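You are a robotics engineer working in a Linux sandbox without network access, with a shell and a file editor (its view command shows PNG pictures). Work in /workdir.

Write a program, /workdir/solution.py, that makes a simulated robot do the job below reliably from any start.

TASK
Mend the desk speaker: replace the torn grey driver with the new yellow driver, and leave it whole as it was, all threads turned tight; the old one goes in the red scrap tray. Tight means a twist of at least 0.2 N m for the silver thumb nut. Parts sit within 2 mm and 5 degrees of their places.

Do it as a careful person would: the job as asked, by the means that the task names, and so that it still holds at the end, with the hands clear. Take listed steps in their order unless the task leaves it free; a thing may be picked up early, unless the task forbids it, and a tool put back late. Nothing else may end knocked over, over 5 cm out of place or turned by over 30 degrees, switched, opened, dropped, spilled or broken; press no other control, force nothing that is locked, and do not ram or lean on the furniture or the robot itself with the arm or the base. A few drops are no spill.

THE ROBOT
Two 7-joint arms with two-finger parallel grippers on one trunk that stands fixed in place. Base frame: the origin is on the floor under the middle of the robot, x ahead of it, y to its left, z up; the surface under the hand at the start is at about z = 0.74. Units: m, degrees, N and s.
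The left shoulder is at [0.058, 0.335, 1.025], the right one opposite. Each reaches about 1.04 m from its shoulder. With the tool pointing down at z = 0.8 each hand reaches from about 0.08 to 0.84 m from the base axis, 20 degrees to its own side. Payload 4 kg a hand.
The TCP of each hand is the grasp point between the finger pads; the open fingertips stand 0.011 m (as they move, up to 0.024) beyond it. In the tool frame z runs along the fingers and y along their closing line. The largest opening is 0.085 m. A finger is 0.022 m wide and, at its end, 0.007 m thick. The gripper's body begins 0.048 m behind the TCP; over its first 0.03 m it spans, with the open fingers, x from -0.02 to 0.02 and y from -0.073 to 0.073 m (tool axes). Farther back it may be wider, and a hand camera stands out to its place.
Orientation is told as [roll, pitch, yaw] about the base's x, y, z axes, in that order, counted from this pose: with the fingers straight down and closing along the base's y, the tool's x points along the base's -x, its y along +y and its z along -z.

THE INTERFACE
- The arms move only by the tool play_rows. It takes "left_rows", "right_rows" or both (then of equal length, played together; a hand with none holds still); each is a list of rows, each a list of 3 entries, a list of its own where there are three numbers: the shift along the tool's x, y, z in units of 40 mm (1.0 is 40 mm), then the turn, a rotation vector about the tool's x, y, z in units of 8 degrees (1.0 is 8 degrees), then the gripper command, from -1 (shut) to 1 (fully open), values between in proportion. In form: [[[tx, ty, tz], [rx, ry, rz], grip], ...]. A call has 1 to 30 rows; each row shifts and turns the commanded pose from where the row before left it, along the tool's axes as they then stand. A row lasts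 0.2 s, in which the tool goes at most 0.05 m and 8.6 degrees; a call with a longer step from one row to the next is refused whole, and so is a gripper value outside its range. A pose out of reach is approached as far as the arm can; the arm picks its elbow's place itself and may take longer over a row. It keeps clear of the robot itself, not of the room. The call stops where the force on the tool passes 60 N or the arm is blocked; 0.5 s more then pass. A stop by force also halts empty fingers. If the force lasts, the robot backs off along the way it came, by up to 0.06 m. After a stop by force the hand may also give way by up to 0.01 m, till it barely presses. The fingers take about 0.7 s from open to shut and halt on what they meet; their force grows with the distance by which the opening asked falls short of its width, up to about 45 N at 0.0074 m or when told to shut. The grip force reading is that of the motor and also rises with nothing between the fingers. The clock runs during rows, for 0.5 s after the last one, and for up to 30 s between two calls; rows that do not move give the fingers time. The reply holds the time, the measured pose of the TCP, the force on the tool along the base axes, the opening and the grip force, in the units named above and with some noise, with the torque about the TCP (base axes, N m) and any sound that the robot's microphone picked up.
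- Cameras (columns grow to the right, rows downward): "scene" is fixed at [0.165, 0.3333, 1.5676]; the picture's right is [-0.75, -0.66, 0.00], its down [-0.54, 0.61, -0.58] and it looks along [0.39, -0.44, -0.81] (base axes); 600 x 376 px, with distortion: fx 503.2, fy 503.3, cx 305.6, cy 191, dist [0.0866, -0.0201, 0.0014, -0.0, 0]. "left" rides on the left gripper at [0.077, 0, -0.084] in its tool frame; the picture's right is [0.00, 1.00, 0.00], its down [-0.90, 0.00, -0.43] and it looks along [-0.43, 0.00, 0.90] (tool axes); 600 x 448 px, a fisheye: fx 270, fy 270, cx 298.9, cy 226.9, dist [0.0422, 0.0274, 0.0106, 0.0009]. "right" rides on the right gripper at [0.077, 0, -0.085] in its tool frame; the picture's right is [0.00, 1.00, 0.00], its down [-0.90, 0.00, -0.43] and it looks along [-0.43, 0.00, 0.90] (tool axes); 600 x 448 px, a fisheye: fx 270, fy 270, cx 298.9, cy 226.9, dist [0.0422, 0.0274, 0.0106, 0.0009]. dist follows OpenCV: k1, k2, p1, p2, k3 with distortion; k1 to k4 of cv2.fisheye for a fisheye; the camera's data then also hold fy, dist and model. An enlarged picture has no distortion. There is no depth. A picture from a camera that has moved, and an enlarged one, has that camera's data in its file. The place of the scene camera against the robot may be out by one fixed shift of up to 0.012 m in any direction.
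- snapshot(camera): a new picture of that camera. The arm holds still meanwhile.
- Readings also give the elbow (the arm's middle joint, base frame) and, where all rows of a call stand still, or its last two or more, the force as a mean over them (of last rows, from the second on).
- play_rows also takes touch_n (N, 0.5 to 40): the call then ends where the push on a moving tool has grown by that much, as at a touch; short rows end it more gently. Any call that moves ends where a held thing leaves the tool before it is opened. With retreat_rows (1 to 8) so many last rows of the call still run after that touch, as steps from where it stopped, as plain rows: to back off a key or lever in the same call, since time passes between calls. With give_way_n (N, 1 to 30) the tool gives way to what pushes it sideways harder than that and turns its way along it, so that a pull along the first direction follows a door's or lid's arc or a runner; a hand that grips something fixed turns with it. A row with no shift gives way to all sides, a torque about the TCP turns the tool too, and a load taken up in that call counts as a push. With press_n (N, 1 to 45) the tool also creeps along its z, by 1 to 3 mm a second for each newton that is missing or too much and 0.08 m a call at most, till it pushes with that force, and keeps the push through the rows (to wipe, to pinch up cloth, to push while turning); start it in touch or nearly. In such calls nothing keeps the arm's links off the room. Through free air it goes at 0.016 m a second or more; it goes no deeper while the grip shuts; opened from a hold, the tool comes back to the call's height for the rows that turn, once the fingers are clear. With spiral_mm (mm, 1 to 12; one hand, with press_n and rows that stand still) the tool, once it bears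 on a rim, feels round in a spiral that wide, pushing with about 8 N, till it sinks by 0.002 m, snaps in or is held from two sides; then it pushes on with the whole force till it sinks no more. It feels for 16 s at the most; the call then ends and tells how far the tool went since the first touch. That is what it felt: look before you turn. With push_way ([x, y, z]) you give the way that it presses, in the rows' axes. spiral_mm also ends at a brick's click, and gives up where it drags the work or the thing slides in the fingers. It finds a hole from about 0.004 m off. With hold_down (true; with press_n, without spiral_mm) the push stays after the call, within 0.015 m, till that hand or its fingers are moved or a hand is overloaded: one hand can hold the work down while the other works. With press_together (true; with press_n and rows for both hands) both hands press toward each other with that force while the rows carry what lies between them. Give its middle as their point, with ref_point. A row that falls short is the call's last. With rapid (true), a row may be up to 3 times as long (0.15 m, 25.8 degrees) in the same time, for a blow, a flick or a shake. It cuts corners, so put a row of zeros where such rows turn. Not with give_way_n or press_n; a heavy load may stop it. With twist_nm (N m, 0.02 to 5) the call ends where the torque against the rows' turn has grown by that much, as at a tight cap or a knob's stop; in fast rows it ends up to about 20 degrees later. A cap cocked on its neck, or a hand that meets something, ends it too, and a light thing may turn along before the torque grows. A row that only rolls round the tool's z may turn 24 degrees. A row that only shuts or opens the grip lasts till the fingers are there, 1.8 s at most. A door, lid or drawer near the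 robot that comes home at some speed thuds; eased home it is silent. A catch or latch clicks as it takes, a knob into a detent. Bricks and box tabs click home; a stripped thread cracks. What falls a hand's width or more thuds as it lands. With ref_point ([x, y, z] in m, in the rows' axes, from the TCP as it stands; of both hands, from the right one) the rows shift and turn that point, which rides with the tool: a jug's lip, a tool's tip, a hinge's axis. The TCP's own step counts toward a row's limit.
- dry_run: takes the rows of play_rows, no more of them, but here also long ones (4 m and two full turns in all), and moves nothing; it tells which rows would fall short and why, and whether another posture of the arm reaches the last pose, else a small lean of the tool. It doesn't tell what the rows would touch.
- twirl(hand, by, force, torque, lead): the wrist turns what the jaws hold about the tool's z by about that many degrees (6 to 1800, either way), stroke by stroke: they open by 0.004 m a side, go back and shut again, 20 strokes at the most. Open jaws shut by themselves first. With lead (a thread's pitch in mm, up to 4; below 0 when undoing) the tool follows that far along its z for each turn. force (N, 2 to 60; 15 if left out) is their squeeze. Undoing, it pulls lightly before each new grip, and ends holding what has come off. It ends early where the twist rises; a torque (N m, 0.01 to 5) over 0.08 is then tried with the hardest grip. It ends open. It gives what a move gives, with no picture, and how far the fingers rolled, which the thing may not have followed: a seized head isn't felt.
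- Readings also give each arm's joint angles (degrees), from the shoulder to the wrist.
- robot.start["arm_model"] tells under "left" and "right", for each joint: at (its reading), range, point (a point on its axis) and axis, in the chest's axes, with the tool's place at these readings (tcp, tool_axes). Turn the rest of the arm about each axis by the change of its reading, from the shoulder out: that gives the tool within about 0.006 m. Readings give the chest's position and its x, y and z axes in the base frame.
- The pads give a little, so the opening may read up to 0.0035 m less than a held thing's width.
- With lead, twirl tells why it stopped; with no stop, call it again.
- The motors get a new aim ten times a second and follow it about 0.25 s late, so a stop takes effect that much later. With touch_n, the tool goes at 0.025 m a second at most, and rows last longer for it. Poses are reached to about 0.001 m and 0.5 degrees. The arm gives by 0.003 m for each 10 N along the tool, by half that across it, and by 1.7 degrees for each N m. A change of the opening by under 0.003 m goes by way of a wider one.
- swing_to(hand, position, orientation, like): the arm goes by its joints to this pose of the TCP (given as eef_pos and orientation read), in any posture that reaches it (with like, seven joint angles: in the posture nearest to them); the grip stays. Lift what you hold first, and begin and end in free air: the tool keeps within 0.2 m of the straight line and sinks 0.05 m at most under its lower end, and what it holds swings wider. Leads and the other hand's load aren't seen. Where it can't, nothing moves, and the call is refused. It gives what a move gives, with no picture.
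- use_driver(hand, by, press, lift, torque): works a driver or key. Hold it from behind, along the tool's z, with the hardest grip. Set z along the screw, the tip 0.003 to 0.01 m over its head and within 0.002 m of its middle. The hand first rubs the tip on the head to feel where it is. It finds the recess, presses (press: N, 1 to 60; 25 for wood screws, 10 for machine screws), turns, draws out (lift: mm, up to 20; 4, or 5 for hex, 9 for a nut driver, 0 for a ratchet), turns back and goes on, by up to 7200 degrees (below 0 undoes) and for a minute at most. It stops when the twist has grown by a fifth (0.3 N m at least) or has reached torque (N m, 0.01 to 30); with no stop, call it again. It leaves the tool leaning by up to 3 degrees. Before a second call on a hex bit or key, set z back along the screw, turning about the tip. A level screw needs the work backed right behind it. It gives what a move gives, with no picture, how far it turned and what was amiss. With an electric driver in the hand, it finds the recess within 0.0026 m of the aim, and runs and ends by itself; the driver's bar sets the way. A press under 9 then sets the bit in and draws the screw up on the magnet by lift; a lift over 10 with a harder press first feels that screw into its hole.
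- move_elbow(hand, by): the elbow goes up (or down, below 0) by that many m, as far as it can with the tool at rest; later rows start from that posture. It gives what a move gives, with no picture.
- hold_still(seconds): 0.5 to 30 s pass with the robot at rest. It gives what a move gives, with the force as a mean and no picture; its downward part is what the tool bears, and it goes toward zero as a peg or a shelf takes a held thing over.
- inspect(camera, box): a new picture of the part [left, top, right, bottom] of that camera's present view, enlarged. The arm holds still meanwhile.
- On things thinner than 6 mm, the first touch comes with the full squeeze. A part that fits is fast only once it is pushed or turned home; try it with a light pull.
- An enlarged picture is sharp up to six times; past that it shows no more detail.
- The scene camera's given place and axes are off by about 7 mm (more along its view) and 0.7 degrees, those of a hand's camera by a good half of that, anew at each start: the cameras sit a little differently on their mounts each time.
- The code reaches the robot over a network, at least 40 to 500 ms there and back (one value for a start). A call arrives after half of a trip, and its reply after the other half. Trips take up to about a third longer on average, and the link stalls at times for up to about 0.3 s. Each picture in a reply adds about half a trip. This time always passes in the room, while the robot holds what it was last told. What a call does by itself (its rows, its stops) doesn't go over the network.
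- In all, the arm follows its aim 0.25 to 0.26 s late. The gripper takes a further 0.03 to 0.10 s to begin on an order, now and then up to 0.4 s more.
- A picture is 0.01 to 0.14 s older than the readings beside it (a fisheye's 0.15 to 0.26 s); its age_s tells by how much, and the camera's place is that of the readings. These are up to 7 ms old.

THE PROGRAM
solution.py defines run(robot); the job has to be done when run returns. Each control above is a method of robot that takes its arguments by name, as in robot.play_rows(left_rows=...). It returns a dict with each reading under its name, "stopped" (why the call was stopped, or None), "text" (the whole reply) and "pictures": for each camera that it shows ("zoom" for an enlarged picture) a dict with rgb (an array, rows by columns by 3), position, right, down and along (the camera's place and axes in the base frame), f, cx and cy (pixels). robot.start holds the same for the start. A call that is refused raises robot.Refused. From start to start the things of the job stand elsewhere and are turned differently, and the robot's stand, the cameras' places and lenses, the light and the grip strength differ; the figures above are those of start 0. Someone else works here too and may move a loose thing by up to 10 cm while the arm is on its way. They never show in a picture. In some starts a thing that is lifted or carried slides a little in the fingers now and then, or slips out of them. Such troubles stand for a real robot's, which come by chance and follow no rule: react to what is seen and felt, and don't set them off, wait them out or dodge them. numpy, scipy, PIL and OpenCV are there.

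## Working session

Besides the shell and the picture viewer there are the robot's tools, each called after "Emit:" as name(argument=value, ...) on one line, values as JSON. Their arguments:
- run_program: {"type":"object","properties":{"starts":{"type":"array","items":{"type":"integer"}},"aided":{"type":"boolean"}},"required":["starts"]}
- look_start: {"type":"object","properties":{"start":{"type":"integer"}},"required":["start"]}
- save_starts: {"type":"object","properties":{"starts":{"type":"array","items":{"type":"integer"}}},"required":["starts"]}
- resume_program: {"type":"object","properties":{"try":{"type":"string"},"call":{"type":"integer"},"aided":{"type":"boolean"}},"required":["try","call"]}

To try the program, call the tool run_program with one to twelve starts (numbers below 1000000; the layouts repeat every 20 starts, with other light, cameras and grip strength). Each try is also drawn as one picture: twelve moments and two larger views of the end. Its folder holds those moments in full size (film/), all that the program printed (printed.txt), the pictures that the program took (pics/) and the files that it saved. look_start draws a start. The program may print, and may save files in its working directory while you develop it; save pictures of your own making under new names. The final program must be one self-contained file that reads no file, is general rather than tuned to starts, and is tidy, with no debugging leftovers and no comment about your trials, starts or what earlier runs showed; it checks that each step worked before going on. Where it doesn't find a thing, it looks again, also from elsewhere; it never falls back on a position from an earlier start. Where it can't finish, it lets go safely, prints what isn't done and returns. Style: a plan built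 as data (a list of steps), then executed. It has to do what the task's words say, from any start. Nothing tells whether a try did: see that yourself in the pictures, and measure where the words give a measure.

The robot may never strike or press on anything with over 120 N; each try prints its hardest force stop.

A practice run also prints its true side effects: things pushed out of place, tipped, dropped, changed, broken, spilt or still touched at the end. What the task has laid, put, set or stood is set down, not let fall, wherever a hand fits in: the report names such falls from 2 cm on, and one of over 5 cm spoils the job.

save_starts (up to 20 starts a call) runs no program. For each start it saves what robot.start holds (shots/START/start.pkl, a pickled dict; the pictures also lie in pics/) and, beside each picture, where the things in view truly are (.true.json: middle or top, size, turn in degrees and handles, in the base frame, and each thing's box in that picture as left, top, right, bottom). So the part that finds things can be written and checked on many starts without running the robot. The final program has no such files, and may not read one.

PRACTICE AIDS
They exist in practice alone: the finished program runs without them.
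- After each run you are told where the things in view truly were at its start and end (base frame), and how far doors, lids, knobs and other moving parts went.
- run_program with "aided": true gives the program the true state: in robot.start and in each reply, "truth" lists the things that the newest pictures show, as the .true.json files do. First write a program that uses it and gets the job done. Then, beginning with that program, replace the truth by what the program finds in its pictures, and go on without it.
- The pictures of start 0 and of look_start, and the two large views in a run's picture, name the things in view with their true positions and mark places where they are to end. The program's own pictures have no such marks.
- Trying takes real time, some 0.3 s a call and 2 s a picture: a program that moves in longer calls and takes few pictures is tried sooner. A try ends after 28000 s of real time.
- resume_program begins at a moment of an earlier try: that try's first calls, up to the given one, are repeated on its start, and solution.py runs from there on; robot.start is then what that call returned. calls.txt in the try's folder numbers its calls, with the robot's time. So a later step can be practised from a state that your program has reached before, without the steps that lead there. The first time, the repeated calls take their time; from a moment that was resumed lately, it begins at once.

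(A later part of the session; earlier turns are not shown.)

```bash
cd /workdir; cat src/e_job.py
```

```text
# ---------------------------------------------------------------- the job

HOLE, STUD_A, STUD_B = -0.024, 0.023, -0.071  # places along the cabinet
CABINET_TOP, STUD_TOP = TABLE + 0.07, TABLE + 0.112
CRUISE = STUD_TOP + 0.02   # what is lowest on the hand travels at this height
LOOKOUT = TABLE + 0.3
WIDE, CLOSE = (130, 30, 470, 370), (150, 80, 450, 380)
PITCH = 0.001 / 360        # rise of a nut for each degree
THREAD = 0.0061            # rise at which a nut leaves its thread
STROKE = (-350, -130)      # yaws, counted from the bearing, between which a nut is turned
SPAN = STROKE[1] - STROKE[0]
HARD, LIGHT, AJAR = 0.0, 0.0225, 0.034  # openings asked of the fingers at a nut
LOAD = 0.006               # aiming this much too low leans on a nut, so that the cabinet can't turn along
LIKELY, SURE = 0.5, 0.7    # scores from which a fallen part counts as seen
TIGHT = 0.24               # the twist that is asked for, and the reading's noise


@dataclass(eq=False)
class Part:
    name: str
    kind: Kind
    along: float            # its place along the cabinet
    seat: float             # height of its underside there
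    fitted: bool = True     # whether it is on the cabinet
    pose: np.ndarray = None  # where it was last known to lie otherwise
    laid: bool = False      # whether it has been put down there on purpose
    lost: bool = False      # whether it has fallen or been moved from there
    raised: float = 0.0     # how far a nut stands above its seat

    @property
    def width(self):
        return self.kind.size[1]

    @property
    def drop(self):
        """How far its underside hangs below the TCP."""
        return self.kind.grip + fingertip(self.width)


def make_parts():
    return {part.name: part for part in (
        Part("clamp plate", PLATE, HOLE, TABLE + 0.078),
        Part("grille", GRILLE, HOLE, TABLE + 0.082),
        Part("inner nut", NUT, STUD_A, TABLE + 0.1),
        Part("outer nut", NUT, STUD_B, TABLE + 0.1),
        Part("inner washer", WASHER, STUD_A, TABLE + 0.091),
        Part("outer washer", WASHER, STUD_B, TABLE + 0.091),
        Part("old driver", OLD_DRIVER, HOLE, TABLE + 0.042),
        Part("new driver", NEW_DRIVER, HOLE, TABLE + 0.042, fitted=False))}


class Job:
    def __init__(self, robot):
        self.robot = robot
        self.hand = Hand(robot, "right", robot.start)
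        self.parts, self.bench = make_parts(), Bench()
        self.mount = np.zeros(6)
        self.cabinet = self.tray = self.across = None
        self.held = self.grasp = None
        self.misses = []

    # ---- what is where

    def on_cabinet(self, along, z):
        return np.array([*(self.cabinet[:2] + along * heading(self.cabinet[5])), z, 0, 0, self.cabinet[5]])

    def seat(self, part):
        return self.on_cabinet(part.along, part.seat + np.clip(part.raised, 0, THREAD))

    def lying(self, but=None):
        return [part for part in self.parts.values()
                if part.pose is not None and not part.lost and part not in (but, self.held)]

    def boxes(self, but=None):
        """Poses and sizes of the known things on the bench."""
        return [(self.cabinet, CABINET.size), (self.on_cabinet(HOLE, TABLE), (0.125, 0.06, 0.091)), (self.tray, TRAY.size),
                *((self.on_cabinet(stud, TABLE), (0.026, 0.026, 0.115)) for stud in (STUD_A, STUD_B)),
                *((part.pose, np.add(part.kind.size, (0.03, 0.03, 0)) if part.kind is NEW_DRIVER else part.kind.size)
                  for part in self.lying(but))]

    def crosswise(self):
        """The yaw at which the fingers close across the cabinet; always the same one of the two."""
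        self.across = nearest(self.cabinet[5], bearing(self.cabinet) - 245 if self.across is None else self.across, 180)
        return self.across

    def yaw_at(self, pose, part, wish):
        """The yaw at which the hand has the most room for a part at a pose."""
        if part.kind.symmetry:
            return nearest(pose[5], np.clip(pose[5], bearing(pose) - 255, bearing(pose) - 250), 180)
        yaws = bearing(pose) + np.arange(FREE_YAWS[0], FREE_YAWS[1] + 1, 5)
        return self.bench.best_yaw(self.boxes(part), part.kind, pose, yaws, wish)[0]

    # ---- looking

    def held_pose(self):
        return np.array([*(self.hand.position + self.hand.tool @ self.grasp), 0, 0, self.hand.yaw])

    def look(self, box=None):
        """A picture without what the hand holds."""
        held = [(self.held_pose(), np.add(self.held.kind.size, (0.008, 0.008, 0)))] if self.held else []
        return self.hand.view(box).without(held, self.mount)

    def map_bench(self, view):
        self.bench.update(view.without([(self.cabinet, (0.2, 0.11, 0.1))], self.mount), self.mount)

    def spot(self, view, kind, around, reach, floor=TABLE, but=None):
        """The pose of a thing of this kind near a place, or None. Parts laid aside don't count, but for one."""
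        for pose, score in search(view, self.mount, kind, around, reach, floor):
            twin = any(part.kind is kind and part.laid and apart(part.pose, pose) < 0.01 for part in self.lying(but))
            if score > (0.45 if kind is CABINET else 0.62) and not twin:
                pose, _, share = fit([view], kind.outline, pose, (0.005, 0.005, 0, 0, 0, 4 * bool(kind.symmetry)), self.mount)
                if share > (0.3 if kind is TRAY else 0.5):
                    return pose
        return None

    def vantages(self, around):
        """Views from above round a place, one after another."""
        for x, y, yaw in ((0.47, 0, -185), (0.5, -0.15, -330), (0.47, 0.15, -260), (0.38, 0, -330), (0.4, -0.12, -250),
                          (0.5, 0.1, -185), (0.36, 0.08, -300), (0.5, -0.1, -185)):
            xy = np.array([x, np.clip(around[1] + y, -0.42, 0.12)])
            self.travel(xy, LOOKOUT, bearing(xy) + yaw)
            yield self.look()

    def find(self, kinds, around, earlier=()):
        """Look down from one vantage after another until these kinds of thing are all seen."""
        found, views = {}, []
        for newest in self.vantages(around):
            views.append(newest)
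            for kind in kinds:
                for view in (newest, *earlier):
                    if found.get(kind) is None:
                        found[kind] = self.spot(view, kind, newest.tcp, 0.42)
            if all(pose is not None for pose in found.values()):
                return [found[kind] for kind in kinds], views
        raise Trouble(f"the {' and the '.join(kind.name for kind in kinds if found[kind] is None)} can't be found")

    def sight_cabinet(self, view):
        """Bring the cabinet's pose up to date from a close view."""
        view = view.without([(self.on_cabinet(HOLE, CABINET_TOP), (0.124, 0.06, 0.021)),
                             (self.on_cabinet(STUD_A, CABINET_TOP), (0.026, 0.026, 0.05))], self.mount)
        for spread, reaches in ((0.003, (0.003, 0.0015, 0.001)), (0.01, (0.012, 0.008, 0.004, 0.002, 0.001))):
            pose, _, share = fit([view], CABINET.outline, self.cabinet, (spread, spread, 0, 0, 0, 500 * spread),
                                 self.mount, reaches=reaches)
            if share > 0.65:
                self.cabinet = pose
                return
        raise Trouble("the cabinet isn't where it was")

    # ---- moving

    def travel(self, xy, z, yaw, tilt=0):
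        """Go up, over the work and down to a pose, and come to rest there."""
        hand, rows = self.hand, []
        cruise = CRUISE + (self.held.drop if self.held else 0.024)
        if hand.aim[2] < cruise - 0.002 or hand.tilt:
            rows += hand.line(z=cruise, lean=lean_for(hand.aim, cruise), tilt=0, step=0.035)
        if abs(yaw - hand.yaw) > 45 + 160 * apart(xy, hand.aim):
            rows += hand.roll(yaw + bearing(hand.aim) - bearing(xy))
        rows += hand.line(xy, max(z, cruise), yaw, lean_for(xy, max(z, cruise)))
        if z < cruise:
            rows += hand.line(z=z, lean=lean_for(xy, z), tilt=tilt, step=0.022)
        hand.move(rows + hand.wait(3))

    def holds(self, part):
        return self.hand.gap > 0.008 if part.lost else part.width - 0.004 < self.hand.gap < part.width + 0.002

    def above_seat(self, part, yaw):
        self.travel(self.seat(part), CRUISE + 0.024, yaw)
        view = self.look(CLOSE)
        self.sight_cabinet(view)
        return view

    def above_lying(self, part, wish):
        """Bring the open hand over a part on the bench, following it if it has been shifted."""
        for _ in range(3):
            guess = part.pose
            self.travel(guess, guess[2] + part.kind.size[2] + 0.028 + fingertip(part.width), self.yaw_at(guess, part, wish))
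            seen = self.spot(self.look(CLOSE), part.kind, guess, 0.04, guess[2], part)
            if seen is None:
                break
            part.pose = np.array([*seen[:5], nearest(seen[5], self.hand.yaw, 180)])
            if apart(seen, guess) < 0.015 and not (part.kind.symmetry and abs(part.pose[5] - self.hand.yaw) > 10):
                return
        part.lost = True
        raise Trouble(f"the {part.name} isn't where it was seen")

    def lower_over(self, part, pose, yaw):
        """Let the open fingers down round a part, feeling for anything in the way."""
        hand = self.hand
        hand.move(hand.line(pose, pose[2] + part.kind.size[2] + 0.006 + fingertip(part.width), yaw, step=0.02), trust=0.5)
        if hand.play(hand.line(pose, pose[2] + part.drop, step=0.005), touch_n=6):
            raise Trouble(f"the fingers met something over the {part.name}")

    def fetch(self, part):
        """Take a part from wherever it is, and lift it clear."""
        hand = self.hand
        hand.opening = part.width + SLACK
        if part.fitted:
            self.above_seat(part, self.crosswise())
            pose, yaw = self.seat(part), self.crosswise()
        else:
            self.above_lying(part, self.crosswise())
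            pose, yaw = part.pose, part.pose[5] if part.kind.symmetry else hand.yaw
        self.lower_over(part, pose, yaw)
        self.lift(part, pose)

    def lift(self, part, pose):
        hand = self.hand
        hand.move(hand.wait(1, HARD), trust=0)
        if not self.holds(part):
            raise Trouble(f"the fingers haven't closed on the {part.name}")
        self.held, self.grasp = part, (pose[:3] - hand.position) @ hand.tool * (1, 0, 1)
        if pose[2] > TABLE + 0.04:
            low = hand.aim[2]
            stop = hand.play(hand.line(z=max(STUD_TOP + 0.003 + part.drop, low + 0.01), step=0.005) + hand.wait(3), touch_n=9)
            if (stop or hand.read("ft_force")[2] < -5) and self.holds(part):
                hand.play(hand.line(z=low, step=0.003), touch_n=20)
                self.held = None
                raise Trouble(f"the {part.name} sticks")
        part.fitted, part.laid, part.pose = False, False, pose
        part.raised = THREAD if part.kind is NUT else 0.0
        self.check_held()

    def check_held(self):
        if not self.holds(self.held):
            raise Trouble(f"the {self.held.name} has left the fingers")

    def set_down(self, pose):
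        """Set the held part down by touch and let go of it."""
        hand, part = self.hand, self.held
        self.check_held()
        touched = hand.play(hand.line(z=pose[2] + part.drop - 0.016, step=0.003), touch_n=3)
        self.check_held()
        if not touched:
            raise Trouble(f"the {part.name} finds nothing to stand on")
        part.pose, part.laid = np.array([*self.held_pose()[:2], pose[2], 0, 0, hand.yaw]), True
        self.let_go()

    def let_go(self):
        hand, self.held = self.hand, None
        hand.move(hand.wait(1, hand.gap + SLACK) + hand.line(z=hand.aim[2] + 0.02, step=0.02))

    def lay_aside(self, tilt=0, later_tilt=0):
        """Lay the held part on free mat, leaving room to take it again and for those still to come off."""
        part = self.held
        queue = [other for other in self.parts.values()
                 if other is part or other.fitted and other.kind in (PLATE, GRILLE) and not part.lost]
        plots = self.bench.plots(self.boxes(), [other.kind for other in queue], self.seat(part), self.hand.yaw,
                                 {0, tilt, later_tilt})
        plot = plots[queue.index(part)]
        if plot is None:
            raise Trouble(f"there is no room for the {part.name}")
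        self.travel(plot, TABLE + part.drop + 0.012, plot[5], tilt)
        self.set_down(plot)

    def insert(self, part, yaw):
        """Bring the held part over its seat by sight, and down onto it by touch."""
        hand, rest = self.hand, self.seat(part)[2]
        for _ in range(3):
            self.travel(self.seat(part), STUD_TOP + 0.01 + part.drop, yaw)
            self.check_held()
            view = hand.view(CLOSE)
            seen, _, share = fit([view], part.kind.outline, self.held_pose(),
                                 (0.003, 0.003, 0, 0, 0, 3 * bool(part.kind.symmetry)), self.mount, reaches=(0.003, 0.0015, 0.001))
            seen = seen if share > 0.35 else self.held_pose()
            self.sight_cabinet(view.without([(seen, np.add(part.kind.size, (0.006, 0.006, 0)))], self.mount))
            xy = self.seat(part)[:2] + hand.position[:2] - seen[:2]
            turn = nearest(self.cabinet[5] - seen[5], 0, 180) if part.kind.symmetry else 0
            mouth = TABLE + 0.075 if part.kind is NEW_DRIVER else STUD_TOP + 0.003
            hand.move(hand.line(xy, yaw=hand.yaw + turn) + hand.line(z=mouth + part.drop, step=0.01) + hand.wait(), trust=0.8)
            hand.play(hand.line(xy, rest + part.drop - 0.004, step=0.004), touch_n=5)
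            self.check_held()
            if self.held_pose()[2] > rest + 0.003:
                hand.play(hand.wait(), trust=1.0, press_n=6, spiral_mm=3)
                self.check_held()
            if abs(self.held_pose()[2] - rest) < 0.0025 and apart(hand.position, xy) < 0.0035:
                part.fitted, part.pose = True, None
                return
            hand.play(hand.line(z=mouth + part.drop, step=0.005), touch_n=9)
        raise Trouble(f"the {part.name} doesn't go into its place")

    # ---- fallen parts

    def hideouts(self, part, view):
        """Places where a lost part may be: what a view shows on open ground, and the things that it may lie on."""
        strays = self.bench.strays(view, self.mount, self.boxes(), part.kind.colour)
        strays.sort(key=lambda place: apart(place, part.pose))
        flats = [other.pose for other in self.lying() if other.kind.symmetry]
        places = [part.pose, *strays[:6], self.tray, self.on_cabinet(0.05, TABLE), self.on_cabinet(-0.05, TABLE), *flats]
        return [place for place in places if apart(place, part.pose) < 0.35]

    def resting_places(self, part, around, reach):
        """A grid round a place, at the heights at which a part would come to rest there."""
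        steps = np.arange(-reach, reach, 0.0015)
        places = np.stack(np.meshgrid(around[0] + steps, around[1] + steps, TABLE), -1).reshape(-1, 3)
< truncated lines 298-390 >
...ar()

    def feel_at_seat(self, part):
        """Take a part out and lay it aside, if it has fallen into its seat or is caught on the way there."""
        hand = self.hand
        hand.opening = min(0.085, 1.5 * part.width)
        self.above_seat(part, self.crosswise())
        seat = self.seat(part)
        hand.play(hand.line(seat, seat[2] + part.drop, self.crosswise(), step=0.005), touch_n=6)
        if hand.position[2] < seat[2] + part.drop + 0.008:
            hand.move(hand.wait(1, part.width - 0.008), trust=0)
            if hand.gap > part.width - 0.003:
                self.lift(part, seat)
                return self.lay_aside()
            hand.move(hand.wait(1, min(0.085, 1.5 * part.width)))

    def retrieve(self, part):
        """Find a lost part and lay it upright on the mat, turning it a part of the way at a time."""
        if apart(part.pose, self.seat(part)) < 0.06:
            self.feel_at_seat(part)
        for _ in range(8):
            pose = self.hunt(part)
            yaw, taking, leaving = self.way_to_take(part, pose)
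            self.take_fallen(part, pose, yaw, taking)
            self.lay_aside(leaving, FORWARD if pose[4] == UPSIDE_DOWN and taking == leaving else 0)
            if not pose[4]:
                part.lost = False
                return
        raise Trouble(f"the {part.name} doesn't come upright")

    # ---- turning nuts

    def reach_nut(self, nut, end):
        """Bring the open fingers round a nut on its stud, unless they are there."""
        hand = self.hand
        if apart(hand.aim, self.seat(nut)) > 0.004 or hand.aim[2] > STUD_TOP + nut.drop:
            hand.opening = nut.width + SLACK
            self.above_seat(nut, bearing(self.seat(nut)) + STROKE[end])
            self.lower_over(nut, self.seat(nut), hand.yaw)

    def grip_nut(self, nut, by, opening):
        """Close on a nut with room in the wrist to turn it by some degrees."""
        hand, seat = self.hand, self.seat(nut)
        low, high = bearing(seat) + np.array(STROKE)
        rows = []
        if not low - 5 < hand.yaw + by < high + 5:
            rows = hand.wait(1, AJAR) + hand.line(seat, seat[2] + nut.drop) + hand.roll(high if by < 0 else low) + hand.wait()
        if rows or hand.opening != opening:
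            hand.move(rows + hand.wait(1, opening), trust=0.15)
        if not self.holds(nut):
            raise Trouble(f"the fingers haven't closed on the {nut.name}")

    def stroke(self, nut, by, opening=LIGHT, **options):
        """Turn a nut by some degrees, below 0 down its thread. Tells whether the turn ended early."""
        hand, pressing = self.hand, "press_n" in options
        self.grip_nut(nut, by, opening)
        start = hand.yaw
        stop = hand.play(hand.roll(start + by, 0 if pressing else by * PITCH), trust=1.0 if pressing else 0.15, **options)
        nut.raised += (hand.yaw - start) * PITCH
        return bool(stop)

    def lean_on(self, depth):
        self.hand.move(self.hand.line(z=self.hand.aim[2] - depth, step=0.002), trust=0)

    def comes_off(self):
        """A light pull, bit by bit: whether the gripped nut follows it."""
        hand = self.hand
        hand.move(hand.wait(1, HARD), trust=0)
        low = hand.position[2]
        for _ in range(8):
            hand.move(hand.line(z=hand.aim[2] + 0.002) + hand.wait(3), trust=0)
            if hand.read("ft_force")[2] < -4.5:
                break
            if hand.position[2] > low + 0.004:
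                return True
        hand.move(hand.line(z=hand.aim[2] - 0.002), trust=0)
        return False

    def bear(self, nut):
        """Turn a nut down until the twist rises. Gives the degrees that this took."""
        self.reach_nut(nut, 1)
        start = nut.raised
        for _ in range(16):
            if self.stroke(nut, -SPAN, twist_nm=0.08):
                turn, nut.raised = (start - nut.raised) / PITCH, 0.0
                return turn
        raise Trouble(f"the {nut.name} doesn't come to bear")

    def ease(self, nut, by):
        """Turn a nut back by some degrees and let go of it."""
        count = int(np.ceil(by / SPAN))
        for _ in range(count):
            self.stroke(nut, by / count, HARD)
        self.hand.move(self.hand.wait(1, AJAR))

    # ---- the steps

    def stow_left_hand(self):
        left = Hand(self.robot, "left", self.hand.reply)
        left.move(left.line((0.33, 0.42), 1.08))

    def take_posture(self):
        """Bring the right shoulder round if it leans backward; it couldn't follow the elbow inboard."""
        hand = self.hand
        swing, pitch, twist, *rest = hand.read("joint angles")
        if pitch < 0:
            like = [nearest(swing + 180, 0), -pitch, nearest(twist + 180, 0), *rest]
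            hand.reply = self.robot.swing_to(hand="right", position=[*hand.position[:2], max(hand.position[2], 1.1)],
                                             orientation=hand.read("orientation"), like=like)
            hand.follow(1.0)

    def survey(self):
        """Find the cabinet, the tray and the new driver, and map the free mat."""
        starts = [View(self.robot.start["pictures"][hand.side], hand.position, hand.tool, hand.gap)
                  for hand in (Hand(self.robot, side, self.robot.start) for side in ("left", "right"))]
        around = self.spot(starts[1], CABINET, self.hand.position, 0.45)
        (self.cabinet, self.tray, self.parts["new driver"].pose), views = self.find(
            [CABINET, TRAY, NEW_DRIVER], self.hand.position if around is None else around, starts)
        for view in starts + views:
            self.map_bench(view)

    def calibrate(self):
        """Learn how the camera sits on the hand, from views of the cabinet from several sides."""
        views = []
        for along, z, yaw in ((0, 0.27, -185), (STUD_B, 0.16, -160), (0, 0.22, -250), (STUD_A, 0.156, STROKE[0])):
            xy = self.cabinet[:2] + along * heading(self.cabinet[5])
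            self.travel(xy, TABLE + z, bearing(xy) + yaw)
            views.append(self.look(WIDE))
        pose, mount, share = fit(views, CABINET.outline, self.cabinet, (0.01, 0.01, 0, 0, 0, 3), np.zeros(6),
                                 (0.004, 0.004, 0.006, 0.5, 0.5, 0.5), (0.012, 0.008, 0.005, 0.003, 0.002, 0.001, 0.001))
        if share < 0.75:
            raise Trouble("the views of the cabinet don't agree")
        self.cabinet, self.mount = pose, mount

    def unscrew(self, nut):
        hand = self.hand
        if nut.fitted:
            self.reach_nut(nut, 0)
            self.map_bench(self.look())
            self.grip_nut(nut, SPAN, HARD)
            self.lean_on(LOAD)
            hand.move(hand.roll(hand.yaw + 60, step=12), trust=0)
            self.lean_on(-LOAD)
            nut.raised += 60 * PITCH
            self.stroke(nut, SPAN - 60)
            for _ in range(17):
                self.stroke(nut, SPAN)
                if nut.raised > THREAD - 0.0003 and self.comes_off():
                    break
            else:
                raise Trouble(f"the {nut.name} doesn't come off")
            self.lift(nut, np.array([*self.seat(nut)[:2], hand.position[2] - nut.drop, 0, 0, 0]))
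            self.lay_aside()
        self.remove(nut)

    def remove(self, part):
        if not part.laid:
            self.fetch(part)
            self.map_bench(self.look())
            self.lay_aside()

    def scrap(self, part):
        if not part.laid or apart(part.pose, self.tray) > 0.03:
            self.fetch(part)
            self.put_in_tray(part)
        self.travel(part.pose, CRUISE + 0.024, self.hand.yaw)
        view = self.look()
        tray, seen = self.spot(view, TRAY, part.pose, 0.05), self.spot(view, part.kind, part.pose, 0.05, TABLE + 0.004, part)
        if tray is None or seen is None or apart(seen, tray) > 0.04:
            part.lost = True
            raise Trouble(f"the {part.name} isn't seen in the tray")

    def put_in_tray(self, part):
        for _ in range(3):
            goal = self.tray + (0, 0, 0.004, 0, 0, 0)
            boxes = [box for box in self.boxes() if box[0] is not self.tray]
            yaws = bearing(goal) + np.arange(FREE_YAWS[0], FREE_YAWS[1] + 1, 5)
            yaw, _ = self.bench.best_yaw([*boxes, (self.tray, (0.12, 0.12, 0))], part.kind, goal, yaws, self.hand.yaw)
            self.travel(goal, CRUISE + part.drop, yaw)
            self.check_held()
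            seen = self.spot(self.look(), TRAY, goal, 0.15)
            self.tray = self.find([TRAY], goal)[0][0] if seen is None else seen
            if apart(self.tray, goal) < 0.025:
                break
        else:
            raise Trouble("the tray isn't where it was seen")
        z = goal[2] + part.drop + 0.016
        outward = part.drop * np.sin(np.radians(lean_for(self.tray, z))) * heading(bearing(self.tray))
        self.hand.move(self.hand.line(self.tray[:2] - outward) + self.hand.line(z=z, lean=lean_for(self.tray, z), step=0.022))
        self.set_down(goal)

    def sits(self, part):
        """Whether a part is seen in its place on the cabinet."""
        view = self.above_seat(part, self.hand.yaw)
        seat = self.seat(part)
        seen, _, share = fit([view], part.kind.outline, seat, (0.003, 0.003, 0, 0, 0, 2 * bool(part.kind.symmetry)),
                             self.mount, reaches=(0.003, 0.0015, 0.001))
        return share > 0.3 and apart(seen, seat) < 0.003

    def check(self, part):
        if not self.sits(part):
            raise Trouble(f"the {part.name} doesn't look seated")

    def install(self, part):
        if not (part.fitted and self.sits(part)):
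            self.fetch(part)
            self.insert(part, self.crosswise())
            self.let_go()
            self.check(part)

    def start_nut(self, nut):
        """Set a nut on its stud and turn it until the thread holds it."""
        hand = self.hand
        if nut.fitted:
            self.reach_nut(nut, 1)
        else:
            self.fetch(nut)
            self.insert(nut, bearing(self.seat(nut)) + STROKE[1])
            self.held = None
        for _ in range(3):
            for _ in range(3):
                self.stroke(nut, -160, press_n=3)
            if not self.comes_off():
                return
            nut.raised = THREAD
            hand.play(hand.line(z=nut.seat + THREAD + nut.drop - 0.002, step=0.002), touch_n=3)
        raise Trouble(f"the thread doesn't take the {nut.name}")

    def run_down(self, nut):
        """Turn a nut down to just short of its washer; alone it would tip the plate."""
        self.reach_nut(nut, 1)
        while nut.raised > 0.001:
            if self.stroke(nut, -SPAN, twist_nm=0.08):
                nut.raised = 0.0
                return self.ease(nut, 660)
        self.hand.move(self.hand.wait(1, AJAR))

    def level(self, outer, inner):
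        """Bring both nuts close to bearing with the plate level; it rocks on the driver's rim.

        If the inner nut bears soon after the outer one was eased, it has been holding its end down.
        """
        for _ in range(4):
            self.bear(outer)
            self.ease(outer, 220)
            turn = self.bear(inner)
            self.ease(inner, 45 if turn > 100 else 440)
            if 100 < turn < 800:
                return
        raise Trouble("the plate doesn't come level")

    def tighten(self, nut):
        """Turn a nut home in small steps, reading the twist after each."""
        hand, twists = self.hand, [0.0, 0.0]
        self.bear(nut)
        self.grip_nut(nut, -110, HARD)
        self.lean_on(LOAD)
        while len(twists) < 24 and twists[1] < TIGHT + 0.08:
            hand.move(hand.roll(hand.yaw - 5) + hand.wait(2), trust=0)
            twists = sorted([*twists, hand.read("wrist_torque")[2]], reverse=True)
        self.lean_on(-LOAD / 2)
        hand.move(hand.wait(1, AJAR))
        if twists[1] < TIGHT:
            raise Trouble(f"the {nut.name} doesn't get tight")

    def withdraw(self):
        self.hand.opening = max(self.hand.opening, self.hand.gap + 0.004)
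        self.travel(self.hand.aim, LOOKOUT, self.hand.yaw)

    # ---- when a step fails

    def free_hand(self):
        """Get back to an empty hand and a fresh picture of the bench."""
        hand = self.hand
        hand.follow(1.0)
        if self.held and not self.holds(self.held):
            self.held.pose, self.held.lost, self.held.laid = np.array([*hand.position[:2], TABLE, 0, 0, 0]), True, False
            self.held = None
        if not self.held:
            hand.play(hand.wait(1, min(hand.gap + SLACK, 0.085)))
        if self.cabinet is not None:
            (self.cabinet,), views = self.find([CABINET], self.cabinet)
            self.map_bench(views[-1])
        if self.held:
            self.lay_aside()

    def recover(self):
        self.free_hand()
        self.take_posture()
        for part in self.parts.values():
            if part.lost:
                self.retrieve(part)

    def give_up(self):
        """Put down what is held and take the hand away, as far as that can be done."""
        for action in (self.free_hand, self.withdraw):
            try:
                action()
            except (Trouble, self.robot.Refused) as trouble:
                print(f"While stopping: {trouble}")


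ATTEMPTS = 6
PLAN = [
    (Job.stow_left_hand,),
    (Job.take_posture,),
    (Job.survey,),
    (Job.calibrate,),
    (Job.unscrew, "inner nut"),
    (Job.unscrew, "outer nut"),
    (Job.remove, "inner washer"),
    (Job.remove, "outer washer"),
    (Job.remove, "grille"),
    (Job.remove, "clamp plate"),
    (Job.scrap, "old driver"),
    (Job.install, "new driver"),
    (Job.install, "clamp plate"),
    (Job.install, "grille"),
    (Job.install, "inner washer"),
    (Job.install, "outer washer"),
    (Job.start_nut, "inner nut"),
    (Job.run_down, "inner nut"),
    (Job.start_nut, "outer nut"),
    (Job.level, "outer nut", "inner nut"),
    (Job.tighten, "outer nut"),
    (Job.tighten, "inner nut"),
    (Job.check, "inner nut"),
    (Job.check, "outer nut"),
    (Job.withdraw,),
]


def describe(action, *names):
    return f"{action.__name__.replace('_', ' ')} {' and '.join(names)}".strip()


def perform(job, action, *names):
    """Do one step, with a fresh look before each further attempt. Tells whether it worked."""
    for attempt in range(ATTEMPTS):
        try:
            if attempt:
                job.recover()
            action(job, *(job.parts[name] for name in names))
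            return True
        except (Trouble, job.robot.Refused) as trouble:
            print(f"{describe(action, *names)}: {trouble}")
    return False


def run(robot):
    job = Job(robot)
    for index, step in enumerate(PLAN):
        if not perform(job, *step):
            job.give_up()
            print("Not done: " + "; ".join(describe(*left) for left in PLAN[index:]))
            return
    print("The speaker is mended.")
```

```bash
cd /workdir; sed -n 292,395p src/e_job.py
```

```text
        return [place for place in places if apart(place, part.pose) < 0.35]

    def resting_places(self, part, around, reach):
        """A grid round a place, at the heights at which a part would come to rest there."""
        steps = np.arange(-reach, reach, 0.0015)
        places = np.stack(np.meshgrid(around[0] + steps, around[1] + steps, TABLE), -1).reshape(-1, 3)
        free = self.bench.open_ground(self.boxes())[self.bench.cells(places)]
        free &= ~covers(self.tray, (0.126, 0.126), places) | covers(self.tray, (0.1, 0.1), places)
        others = [(self.seat(other) if other.fitted else other.pose, other.kind.size)
                  for other in self.parts.values() if other is not part]
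        for pose, size in [(self.cabinet, CABINET.size), (self.tray, (0.12, 0.12, 0.004)), *others]:
            if size[1] > part.width:
                places[:, 2] = np.maximum(places[:, 2], (pose[2] + size[2]) * covers(pose, size, places))
            else:
                free &= ~covers(pose, np.multiply(size, 0.8), places)
        return places[free]

    def examine(self, part, view, around, reach):
        """Enlarge a place in a view. Gives how well a lost part is seen there, and its pose."""
        places = self.resting_places(part, around, reach)
        places = places[view.shows(places, self.mount)]
        if not len(places):
            return 0.0, None
        corners = np.array([(x, y, z) for x in (-0.6, 0.6) for y in (-0.6, 0.6) for z in (0, 1)])
        pixels = view.project(places[:, None] + corners * (part.kind.size[0], part.kind.size[0], part.width), self.mount)
        box = np.clip([pixels.min((0, 1)), pixels.max((0, 1))], 0, view.rgb.shape[1::-1])
        return recognise(self.look(box.astype(int).ravel().tolist()), self.mount, part.kind, places)

    def hunt(self, part):
        """Look from one vantage after another for a lost part; two of them have to show it in the same pose."""
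        def same(pose, other):
            return pose[4] == other[4] and np.linalg.norm((pose - other)[:3]) < 0.004

        self.hand.opening, sightings, best = 0.085, [], (LIKELY, None)
        for view in self.vantages(part.pose):
            self.map_bench(view)
            tray = self.spot(view, TRAY, self.tray, 0.15)
            self.tray = self.tray if tray is None else tray
            for first, earlier in sorted(sightings, key=lambda sighting: -sighting[0])[:3]:
                score, pose = self.examine(part, view, earlier, 0.015)
                if score > LIKELY and same(pose, earlier) and (first + score) / 2 > best[0]:
                    best = (first + score) / 2, pose
                if best[0] > SURE:
                    return best[1]
            for place in self.hideouts(part, view):
                score, pose = self.examine(part, view, place, 0.054)
                if score > LIKELY and len(self.tried_yaws(pose)) < 2 and not any(same(pose, seen) for _, seen in sightings):
                    sightings.append((score, pose))
        if best[1] is None:
            part.pose = self.seat(part)
            raise Trouble(f"the {part.name} can't be found")
        return best[1]

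    def tried_yaws(self, pose):
        """The yaws at which the hand has failed to take something at a place."""
        return [yaw for place, yaw in self.misses if apart(place, pose) < 0.005]

    def way_to_take(self, part, pose):
        """The hand's yaw and tilt for taking a fallen part, and its tilt for setting it down more nearly upright."""
        yaws = nearest(pose[5], bearing(pose) + FREE_YAWS[0], 5) + np.arange(0, 206, 5)
        for tried in self.tried_yaws(pose):
            yaws = yaws[abs(yaws - tried) > 20]
        askew = np.round(abs(nearest(yaws - pose[5], 0)))
        square = yaws[askew % 180 == 0]
        if pose[4] == UPSIDE_DOWN:
            turns, moves = [(yaws, FORWARD, BACK)], [yaws]
        elif pose[4]:
            turns = [(yaws[askew == 0], 0, BACK), (yaws[askew == 180], BACK + FORWARD, FORWARD)]
            moves = [square, yaws[askew % 180 == 90]]
        else:
            turns, moves = [], [square if part.kind.symmetry else yaws]
        floor, ways = pose - (0, 0, section(part.kind, pose[4])[2], 0, 0, 0), []
        for choice, taking, leaving in turns + [(move, tilt, tilt) for move in moves for tilt in (0, DODGE, -DODGE)]:
            if len(choice):
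                yaw, room = self.bench.best_yaw(self.boxes(), part.kind, floor, choice, self.crosswise(), taking)
                ways.append((min(room, 0.003), yaw, taking, leaving))
        if not ways:
            raise Trouble(f"the fingers can't get at the {part.name}")
        return max(ways, key=lambda way: way[0])[1:]

    def take_fallen(self, part, pose, yaw, tilt):
        """Take a part round its band, as deep as the ground allows."""
        hand, (radii, heights, rise) = self.hand, section(part.kind, pose[4])
        band = 0.0 if pose[4] else part.kind.grip + 0.004
        width = 2 * np.interp(0, heights, radii) if pose[4] else part.width
        cos, sin = heading(tilt)
        depth = min(0.004, (rise + band - 0.0007 - (0.011 + abs(sidestep(tilt))) * abs(sin)) / cos)
        lean = lean_for(pose, pose[2] + 0.03)
        goal = pose[:3] + (0, 0, band) + attitude(pose, yaw, lean, tilt) @ (sidestep(tilt), 0, depth - fingertip(width))
        endwise = pose[4] % 180 and abs(nearest(yaw - pose[5], 0, 180)) > 45
        hand.opening = min(0.085, width + SLACK + 0.01 * bool(endwise))
        self.travel(goal, CRUISE + 0.024, yaw)
        self.misses.append((pose, yaw))
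        part.pose = pose
        stop = hand.play(hand.line(goal, goal[2], lean=lean, tilt=tilt, step=0.005), touch_n=6)
        if stop and hand.position[2] > goal[2] + 0.006:
            raise Trouble(f"the fingers met something over the {part.name}")
        self.lift(part, pose)
        self.misses.clear()

    def feel_at_seat(self, part):
        """Take a part out and lay it aside, if it has fallen into its seat or is caught on the way there."""
        hand = self.hand
        hand.opening = min(0.085, 1.5 * part.width)
```

```bash
cd /workdir; cat src/c_find.py
```

```text
# ---------------------------------------------------------------- finding things

@dataclass(frozen=True, eq=False)
class Kind:
    """What a thing looks like from above, and how the fingers take it."""
    name: str
    size: tuple          # length, width, height
    symmetry: int        # degrees after which it looks the same; 0 if it is round
    outline: np.ndarray  # its edges
    marks: tuple         # colours, each with the points where it shows
    grip: float = 0.0    # height of the fingertips over its underside
    profile: tuple = ()  # radius and height of each corner of a round part
    lies: tuple = ()     # pitches at which it can lie toppled, each with the height of the band where it is then taken
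    colour: str = "grey"  # how it looks whichever way it lies
    knurl: float = 0.0   # radius at which it is ribbed
    middles: tuple = ()  # the colours round its middle when upright and when upside down


def ring(radius, centre=(0, 0)):
    return circle(radius, 0, centre=centre, count=12)[:, :2]


def frame(length, width):
    return oblong(length, width, 0.012, 0, 0, count=6)[:, :2]


def stud_holes(radius, top, bottom):
    return np.vstack([circle(radius, top, bottom, (x, 0), True, 16) for x in (-0.047, 0.047)])


TWEETER = (0.071, 0.012)
UPSIDE_DOWN = -180
DRIVER_SHAPE = (((0.017, 0), (0.017, 0.012), (0.016, 0.013), (0.024, 0.028), (0.028, 0.028), (0.028, 0.036), (0.0205, 0.036)),
                ((-68.6, 0.032), (UPSIDE_DOWN, 0.006)))
CABINET = Kind("cabinet", (0.2, 0.11, 0.07), 360,
               np.vstack([oblong(0.2004, 0.1104, 0.01, 0.0695, 0.061), circle(0.017, 0.07, centre=TWEETER)]),
               (("pale", frame(0.186, 0.096)), ("not pale", frame(0.214, 0.124)),
                ("dark", ring(0.01, TWEETER)), ("pale", ring(0.024, TWEETER))))
TRAY = Kind("scrap tray", (0.12, 0.12, 0.03), 90, oblong(0.12, 0.12, 0.015, 0.03, 0),
            (("red", frame(0.104, 0.104)), ("not red", frame(0.14, 0.14))))
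NEW_DRIVER = Kind("new driver", (0.056, 0.056, 0.036), 0, circle(0.0192, 0.033),
                  (("yellow", ring(0.015)), ("not yellow", ring(0.023)), ("dark", ring(0.025)), ("some mat", ring(0.055))),
                  0.0308, *DRIVER_SHAPE, middles=("yellow", "dark"))
OLD_DRIVER = Kind("old driver", (0.056, 0.056, 0.036), 0, np.vstack([circle(0.0195, 0.033), circle(0.028, 0.036, np.nan)]),
                  (("grey", ring(0.015)), ("dark", ring(0.025)), ("not dark", ring(0.04))),
                  0.0308, *DRIVER_SHAPE, middles=("grey", "dark"))
PLATE = Kind("clamp plate", (0.122, 0.06, 0.004), 180,
             np.vstack([oblong(0.1224, 0.0604, 0.015, 0.004, 0, 12), circle(0.024, 0.004, 0, hole=True),
                        stud_holes(0.0036, 0.004, 0)]),
             (("dark", frame(0.112, 0.052)), ("not dark", frame(0.135, 0.073)), ("not dark", ring(0.017))),
             -0.0003, colour="dark")
GRILLE = Kind("grille", (0.122, 0.057, 0.009), 180,
              np.vstack([oblong(0.1224, 0.0573, 0.015, 0.009, 0.009, 12), circle(0.0243, 0.009, count=24),
                         stud_holes(0.0035, 0.009, 0.009)]),
              (("grey", frame(0.112, 0.05)), ("not grey", frame(0.136, 0.072)), ("some pale", frame(0.1, 0.05))),
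              0.002, colour="pale")
WASHER = Kind("washer", (0.02, 0.02, 0.009), 0, circle(0.01, 0.009),
              (("red", ring(0.007)), ("not red", ring(0.014)), ("not red", ring(0.02))), 0.0015,
              ((0.0035, 0), (0.01, 0), (0.01, 0.009), (0.0035, 0.009)), ((-90, 0.0045),), "red")
NUT = Kind("thumb nut", (0.026, 0.026, 0.014), 0, np.vstack([circle(0.013, 0.014), circle(0.0033, 0.014, count=16)]),
           (("grey", ring(0.006)), ("grey", ring(0.0105)), ("not grey", ring(0.017)), ("mat", ring(0.03))), 0.002,
           ((0.0038, 0), (0.007, 0), (0.007, 0.0035), (0.013, 0.0035), (0.013, 0.014), (0.0033, 0.014)),
           ((-90, 0.00875), (UPSIDE_DOWN, 0.00875)), knurl=0.013)


def hues(view, rgb):
    """Names the colours of some pixels of a view; the mat in it tells what the light is like."""
    def tints(rgb):
        log = np.log(rgb + 3)
        return log[..., 0] - log[..., 1], log[..., 2] - log[..., 1], rgb[..., 0]

    red, blue, light = tints(view.rgb[::4, ::4])
    blueish = (blue - red > 0.3) & (blue > 0.1)
    mat_blue, mat_light = (np.median((blue - red)[blueish]), np.median(light[blueish])) if blueish.any() else (0.55, 65)
    red, blue, light = tints(rgb)
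    mat = blue - red > 0.45 * mat_blue
    grey = ~mat & (abs(red) < 0.3) & (blue > -0.4)
    pale = grey & (light > min(1.7 * mat_light, 170))
    return {"mat": mat, "bare": blue - red > 0.62 * mat_blue, "wood": abs(red - blue + mat_blue - 1.12) < 0.22,
            "grey": grey, "pale": pale, "dark": grey & ~pale, "red": red > 0.65, "yellow": (blue < -0.75) & (red < 0.65)}


def chart(view, mount, points):
    """The colours that a view shows at these points, and which of them it shows at all."""
    return {"seen": view.shows(points, mount), **hues(view, view.sample(view.project(points, mount)))}


def search(view, mount, kind, around, reach, floor=TABLE):
    """Poses near a place at which a view shows the marks of a kind of thing, the best first, with their scores."""
    cell = np.clip(kind.size[0] / 40, 0.001, 0.003)
    margin = int(max(np.linalg.norm(points, axis=1).max() for _, points in kind.marks) / cell) + 1
    half = int(reach / cell)
    steps = np.arange(-half - margin, half + margin + 1) * cell
    grid = np.dstack(np.broadcast_arrays(around[0] + steps[:, None], around[1] + steps, floor + kind.size[2]))
    colours = chart(view, mount, grid)
    layers = [np.where(colours["seen"], 2 * (colours[name.split()[-1]] ^ name.startswith("not")), 1).astype(np.uint8)
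              for name, _ in kind.marks]
    yaws, side = np.arange(0, kind.symmetry or 1, 5), 2 * half + 1
    scores = np.ones((len(yaws), side, side), np.float32)
    for score, yaw in zip(scores, yaws):
        for layer, (name, points) in zip(layers, kind.marks):
            corners = np.round(points @ turned(yaw)[:2, :2].T / cell).astype(int) + margin
            hits = sum(layer[i:i + side, j:j + side] for i, j in corners) * np.float32(0.5 / len(points))
            score *= np.minimum(3 * hits, 1) if name.startswith("some") else hits
    best, found = cv2.GaussianBlur(scores.max(0), (0, 0), 1), []
    while best.max() > 0.3 and len(found) < 4:
        i, j = np.unravel_index(best.argmax(), best.shape)
        pose = [*grid[i + margin, j + margin, :2], floor, 0, 0, yaws[scores[:, i, j].argmax()]]
        found.append((np.array(pose, float), scores[:, i, j].max()))
        cv2.circle(best, (int(j), int(i)), int(0.8 * kind.size[1] / cell), 0, -1)
    return found


def section(kind, pitch):
    """Radii and heights of a round part's corners, counted from the band where it is taken; and how high that lies."""
    radii, heights = (np.array(kind.profile or [(kind.size[1] / 2, 0)]) - (0, dict(kind.lies).get(pitch, 0))).T
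    cos, sin = heading(pitch)
    return radii, heights, max(radii * abs(sin) - heights * cos)


def likeness(kind, pitch, yaw, eye):
    """What shows of a part's upper side from a place: points on its edges, the ways these run, and points on its faces."""
    axes, up = turned(yaw, pitch), np.array([0.0, 0.0, 1.0])
    if not kind.profile:
        shape = (kind.outline[:, [0, 1, 4]], np.insert(kind.outline[:, [3, 2]] * (-1, 1), 2, 0, 1),
                 np.insert(kind.marks[0][1], 2, kind.size[2], 1))
        return [points @ axes.T for points in shape]
    radii, heights, _ = section(kind, pitch)
    eye, out = eye @ axes, np.insert(heading(np.arange(0, 360, 10)).T, 2, 0, 1)
    edges, ways, faces = [], [], []
    for radius, height, wider, higher in zip(radii, heights, np.diff(radii), np.diff(heights)):
        normal = (out * higher - up * wider) / np.hypot(wider, higher)
        for share in (0, 0.3, 0.7, 1):
            points = out * (radius + share * wider) + up * (height + share * higher)
            sight = points[:, None] + (eye - points)[:, None] * np.geomspace(0.002, 0.3, 40)[:, None]
            hidden = np.hypot(sight[..., 0], sight[..., 1]) < np.interp(sight[..., 2], heights, radii, 0, 0)
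            shown = ~hidden.any(1) & (normal @ axes[2] > 0.4)
            if share % 1:
                faces.append(points[shown & (normal @ axes[2] > 0.55)])
            if share % 1 == 0 or radius == radius + wider == kind.knurl:
                edges.append(points[shown])
                ways.append((0 * out + up if share % 1 else np.cross(up, out))[shown])
    return [np.vstack(points) @ axes.T for points in (edges, ways, faces)]


def recognise(view, mount, kind, places):
    """How well the edges and the colour of a part are seen that lies in any way on one of these places; and its pose.

    The pose of a toppled part is that of the band where it is taken.
    """
    def at(image, points):
        column, row = np.clip(view.project(points, mount) + 0.5, 0, np.array(image.shape[::-1]) - 1).astype(int).T
        return image[row, column]

    eye, middle = view.eye(mount), places.mean(0)
    blur = 0.0006 * view.data["f"] / np.linalg.norm(eye - middle)
    grain = ((blur * (cv2.Sobel(view.rgb, -1, 1, 0) + 1j * cv2.Sobel(view.rgb, -1, 0, 1))) ** 2).sum(2)
    grain = ndimage.gaussian_filter(grain / (abs(grain) + 200), blur)
    colours, found = hues(view, view.rgb), [(-np.inf, 0.0, None)]
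    for pitch in (0, *dict(kind.lies)):
        lifted = places + (0, 0, section(kind, pitch)[2])
        for yaw in np.arange(0, 360, 6) if pitch % 180 else np.arange(0, kind.symmetry or 1, 1.5):
            edges, ways, faces = likeness(kind, pitch, yaw, eye - lifted.mean(0))
            if not len(faces):
                continue
            colour = at(colours[kind.colour], faces[::len(faces) // 12 + 1] + lifted[:, None]).mean(0)
            if kind.middles and not pitch % 180:
                top = np.insert(ring(0.013), 2, kind.size[2] - 0.001, 1)
                colour *= at(colours[kind.middles[bool(pitch)]], top + places[:, None]).mean(0)
            likely = colour > 0.7
            if likely.any():
                along = (view.project(middle + edges + 1e-4 * ways, mount) - view.project(middle + edges, mount)) @ [1, -1j]
                scores = -((along / abs(along)) ** 2 @ at(grain, edges + lifted[likely, None])).real * colour[likely] / len(edges)
                pose = np.array([*lifted[likely][scores.argmax()], 0, pitch, yaw])
                found.append((len(edges) * (scores.max() - 0.35), scores.max(), pose))
    return max(found, key=lambda match: match[0])[1:]
```

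```bash
cd /workdir; cat dev/hook.py dev/lab.py dev/exp032.py dev/exp034.py dev/ed.py; ls runs | tail -30
```

```text
# ---- development hook
import pickle, sys, time as _time
np.set_printoptions(precision=4, suppress=True, linewidth=190)
_N=[0]; _TRUTH=[[]]; _LOG=open('log.txt','w'); _T0=_time.time(); _print=print; _SIM=[0]
def log(*a): _print(*a,file=_LOG,flush=True)
def print(*a): _print('%.0f'%_SIM[0],*a); log('##',*a)
class Spy:
    def __init__(s,r): s._r=r; s.start=r.start; s.Refused=r.Refused; _TRUTH[0]=r.start.get('truth',[])
    def __getattr__(s,k):
        f=getattr(s._r,k)
        def g(**kw):
            _N[0]+=1; r=f(**kw); _SIM[0]=r.get('time',_SIM[0])
            if r.get('truth'): _TRUTH[0]=r['truth']
            return r
        return g
def _who(skip=('move','look','_view2','_play2','_fit2','view','play','_search2','_rec2')):
    f=sys._getframe(1)
    while f.f_code.co_name in skip: f=f.f_back
    return f.f_code.co_name
_play=Hand.play
def _play2(s,rows,trust=0.3,tag=None,**o):
    aim,axes=s.aim.copy(),s.axes.copy(); out=_play(s,rows,trust,**o); l=s.reply
    log('%3d %-10s %6.1f'%(_N[0],(tag or _who())[:10],l['time']),s.position,'y%.0f'%s.yaw,'e',np.round((s.position-aim)*1e3,1),np.round(Rotation.from_matrix(s.tool@axes.T).as_rotvec(degrees=True),1),'F',s.read('ft_force'),'T',s.read('wrist_torque')[2],'g',s.gap,s.read('grasp_force'),'j7',s.read('joint angles')[6],'el',s.read('elbow')[1],'STOP '+out.split(':',1)[-1][:60] if out else '',l.get('sound') or '')
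    tail=l['text'][l['text'].find('chest axes'):].split('\n')[1:]
    tail=[t for t in tail if t.strip() and 'so far' not in t and not t.startswith('stopped') and 'picture' not in t]
    if tail: log('      >',' | '.join(tail)[:300])
    return out
Hand.play=_play2
_view=Hand.view
def _view2(s,box=None,tag=None):
    v=_view(s,box); tag='%03d_%s'%(_N[0],tag or _who()); v.name=tag; v.truth=_TRUTH[0]; j=_JOB[0]
    pickle.dump(dict(pic=v.data,truth=_TRUTH[0],last={k:x for k,x in s.reply.items() if k!='pictures'},mount=j and j.mount,cabinet=j and j.cabinet,held=j and j.held and (j.held.name,j.held_pose()),step=_STEP[0]),open('z_%s.pkl'%tag,'wb'))
    log('      view',tag,'lens',np.round((np.array(v.data['position'])-v.position)*1e3,1))
    return v
Hand.view=_view2
_JOB=[None]; _STEP=['']
_NAMES={'cabinet':'cabinet','scrap tray':'red scrap','new driver':'yellow driver','old driver':'grey driver','clamp plate':'clamp','grille':'grille','washer':'rubber washer','thumb nut':'silver thumb'}
def true_of(name,near=None):
    c=[t for t in _TRUTH[0] if name in t['name'] and 'centre' in t]
    if near is not None: c.sort(key=lambda t:np.linalg.norm(np.array(t['centre'][:2])-near[:2]))
    return c[0] if c else None
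_fit=fit
def _fit2(views,outline,pose,*a,**k):
    p,m,s=_fit(views,outline,pose,*a,**k)
    if _who()=='recognise': return p,m,s
    kind=[x for x in (CABINET,TRAY,NEW_DRIVER,OLD_DRIVER,PLATE,GRILLE,WASHER,NUT) if x.outline is outline]; kind=kind[0].name if kind else '?'
    t=true_of(_NAMES.get(kind,'?'),p)
    log('      fit',getattr(views[-1],'name',''),kind,p,'moved',np.round((p-pose)[:3]*1e3,1),'share %.2f'%s,*(('err',np.round((p[:2]-t['centre'][:2])*1e3,1),'z',t['foot_top_z'][0],'yaw',t['yaw'],'tilt',t['tilt']) if t else ()),*(('mount',m) if len(views)>2 else ()))
    return p,m,s
fit=_fit2
_search=search
def _search2(view,mount,kind,*a,**k):
    f=_search(view,mount,kind,*a,**k); log('      search',kind.name,[(np.round(p[:2],3).tolist(),round(float(s),2)) for p,s in f]); return f
search=_search2
_rec=recognise
def _rec2(view,mount,kind,places):
    t0=_time.time(); s,p=_rec(view,mount,kind,places); t=true_of(_NAMES[kind.name],places.mean(0) if p is None else p)
    pickle.dump(dict(kind=kind.name,places=places.astype(np.float32)),open('r_%s.pkl'%view.name,'wb'))
    near=t and abs(np.array(t['centre'][:2])-places.mean(0)[:2]).max()<np.ptp(places[:,:2],axis=0).max()/2
    log('      RECOG',view.name,kind.name,'%.2f'%s,p if s>.4 else '',*(('TRUE',t['centre'],t['yaw'],t['tilt']) if near else ()),'%.1fs'%(_time.time()-t0))
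    return s,p
recognise=_rec2
_strays=Bench.strays
def _strays2(s,view,mount,boxes,c):
    f=_strays(s,view,mount,boxes,c); pickle.dump(dict(boxes=boxes,bench=(s.mat,s.bare,s.ever_bare)),open('b_%s.pkl'%view.name,'wb')); log('      strays',[np.round(p[:2],3).tolist() for p in f]); return f
Bench.strays=_strays2
if 'Job' in globals():
    _init=Job.__init__
    def _init2(s,robot): _init(s,Spy(robot)); _JOB[0]=s
    Job.__init__=_init2
    _perform=perform
    def perform(job,*step):
        _STEP[0]=describe(*step); log('==',_STEP[0],'sim %.0f real %.0f'%(_SIM[0],_time.time()-_T0)); ok=_perform(job,*step)
        pickle.dump({k:v for k,v in dict(mount=job.mount,cabinet=job.cabinet,tray=job.tray,parts={n:(p.fitted,p.pose,p.laid,p.raised) for n,p in job.parts.items()},bench=(job.bench.mat,job.bench.bare,job.bench.ever_bare),call=_N[0]).items()},open('s_%03d.pkl'%_N[0],'wb'))
        return ok


def drop(job,part,rng,over_cabinet=0.0):
    h=job.hand
    job.fetch(part)
    if rng.random()<over_cabinet: xy=job.on_cabinet(rng.uniform(-.09,.09),0)[:2]+rng.normal(0,.02,2); tilt=0
    else:
        ok=job.bench.bare&job.bench.mat
        free=job.bench.points[ok&(ndimage.distance_transform_edt(ok)>8)][:,:2]
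        free=free[(np.linalg.norm(free-SHOULDER,axis=1)<.6)&(np.linalg.norm(free-SHOULDER,axis=1)>.34)&(free[:,0]<.5)&(free[:,0]>.34)&(np.linalg.norm(free-job.cabinet[:2],axis=1)<.27)]
        xy=free[rng.integers(len(free))]; tilt=rng.choice(TILTS)
    d=heading(rng.uniform(0,360))*0.008
    job.travel(xy-d,CRUISE+part.drop,bearing(xy)-270)
    h.move(h.line(tilt=tilt)); h.opening=part.width+0.02
    h.play(h.line(xy+d,step=0.008)+h.wait(2)); h.play(h.wait(1,0)+h.wait(8))
    job.check_held()
TILTS=[-20,0,0,20]
def lab(job,name,rounds,rng,over=0.0):
    part=job.parts[name]
    for k in range(rounds):
        state=[0]
        def dropped(job,part):
            if not state[0]: state[0]=1; drop(job,part,rng,over)
        t=_SIM[0]; ok=perform(job,dropped,name)
        job.travel(job.hand.aim,CRUISE+.05,job.hand.yaw); job.look()
        tr=true_of(_NAMES[part.kind.name],job.seat(part) if part.pose is None else part.pose)
        print('LAB',name,'ok' if ok else 'FAILED','%.0fs'%(_SIM[0]-t),_SEEN,part.pose is not None and np.round(part.pose[:2],3),tr and (tr['centre'],tr['tilt'])); _SEEN.clear()
        if not ok: raise SystemExit
_SEEN=[]; _hunt=Job.hunt
def _hunt2(s,part):
    n=_N[0]; p=_hunt(s,part); t=true_of(_NAMES[part.kind.name],p)
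    _SEEN.append('%d/%s z%.0f'%(p[4],t and t['tilt'],(p[2]-TABLE)*1e3)); log('      FOUND',p,t and (t['centre'],t['tilt']),'calls',_N[0]-n); return p
Job.hunt=_hunt2
_way=Job.way_to_take
def _way2(s,part,pose):
    w=_way(s,part,pose); _SEEN[-1]+=' %d>%d'%w[1:]; log('      WAY',w); return w
Job.way_to_take=_way2
ATTEMPTS=1
def run(robot):
    job=Job(robot)
    for step in PLAN[:10]:
        ok=perform(job,*step); h=job.hand
        log('joints',h.read('joint angles'),h.read('elbow'))
        if not ok:
            print(h.reply['text'][:1500])
            r=job.robot.dry_run(right_rows=h.line(z=h.aim[2]-.02)); print({k:v for k,v in r.items() if k!='pictures'})
            r=job.robot.dry_run(right_rows=h.line((.2,.0))+h.line((1.0,0),step=.3)); print(r['text'])
            break
def sub(path, old, new, count=1):
    s=open(path).read()
    assert s.count(old)>=1, ('missing', old[:60])
    assert count!=1 or s.count(old)==1, ('many', old[:60])
    open(path,'w').write(s.replace(old,new))
def between(path, a, b, new):
    s=open(path).read(); i=s.index(a); j=s.index(b,i+len(a)) if b else len(s)
    open(path,'w').write(s[:i]+new+s[j:])
A,B,C,D,E=['/workdir/src/'+n for n in ('a_core.py','b_hand.py','c_find.py','d_bench.py','e_job.py')]
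030_start0
030_start17
030_start5
031_start1
031_start12
031_start13
031_start14
031_start15
031_start17
031_start2
031_start3
032_start0
032_start11
032_start16
032_start4
032_start5
032_start6
032_start7
032_start9
033_start211
033_start212
033_start213
033_start214
033_start215
033_start216
033_start217
033_start218
033_start219
033_start220
034_start214cat: dev/exp032.py: No such file or directory
```

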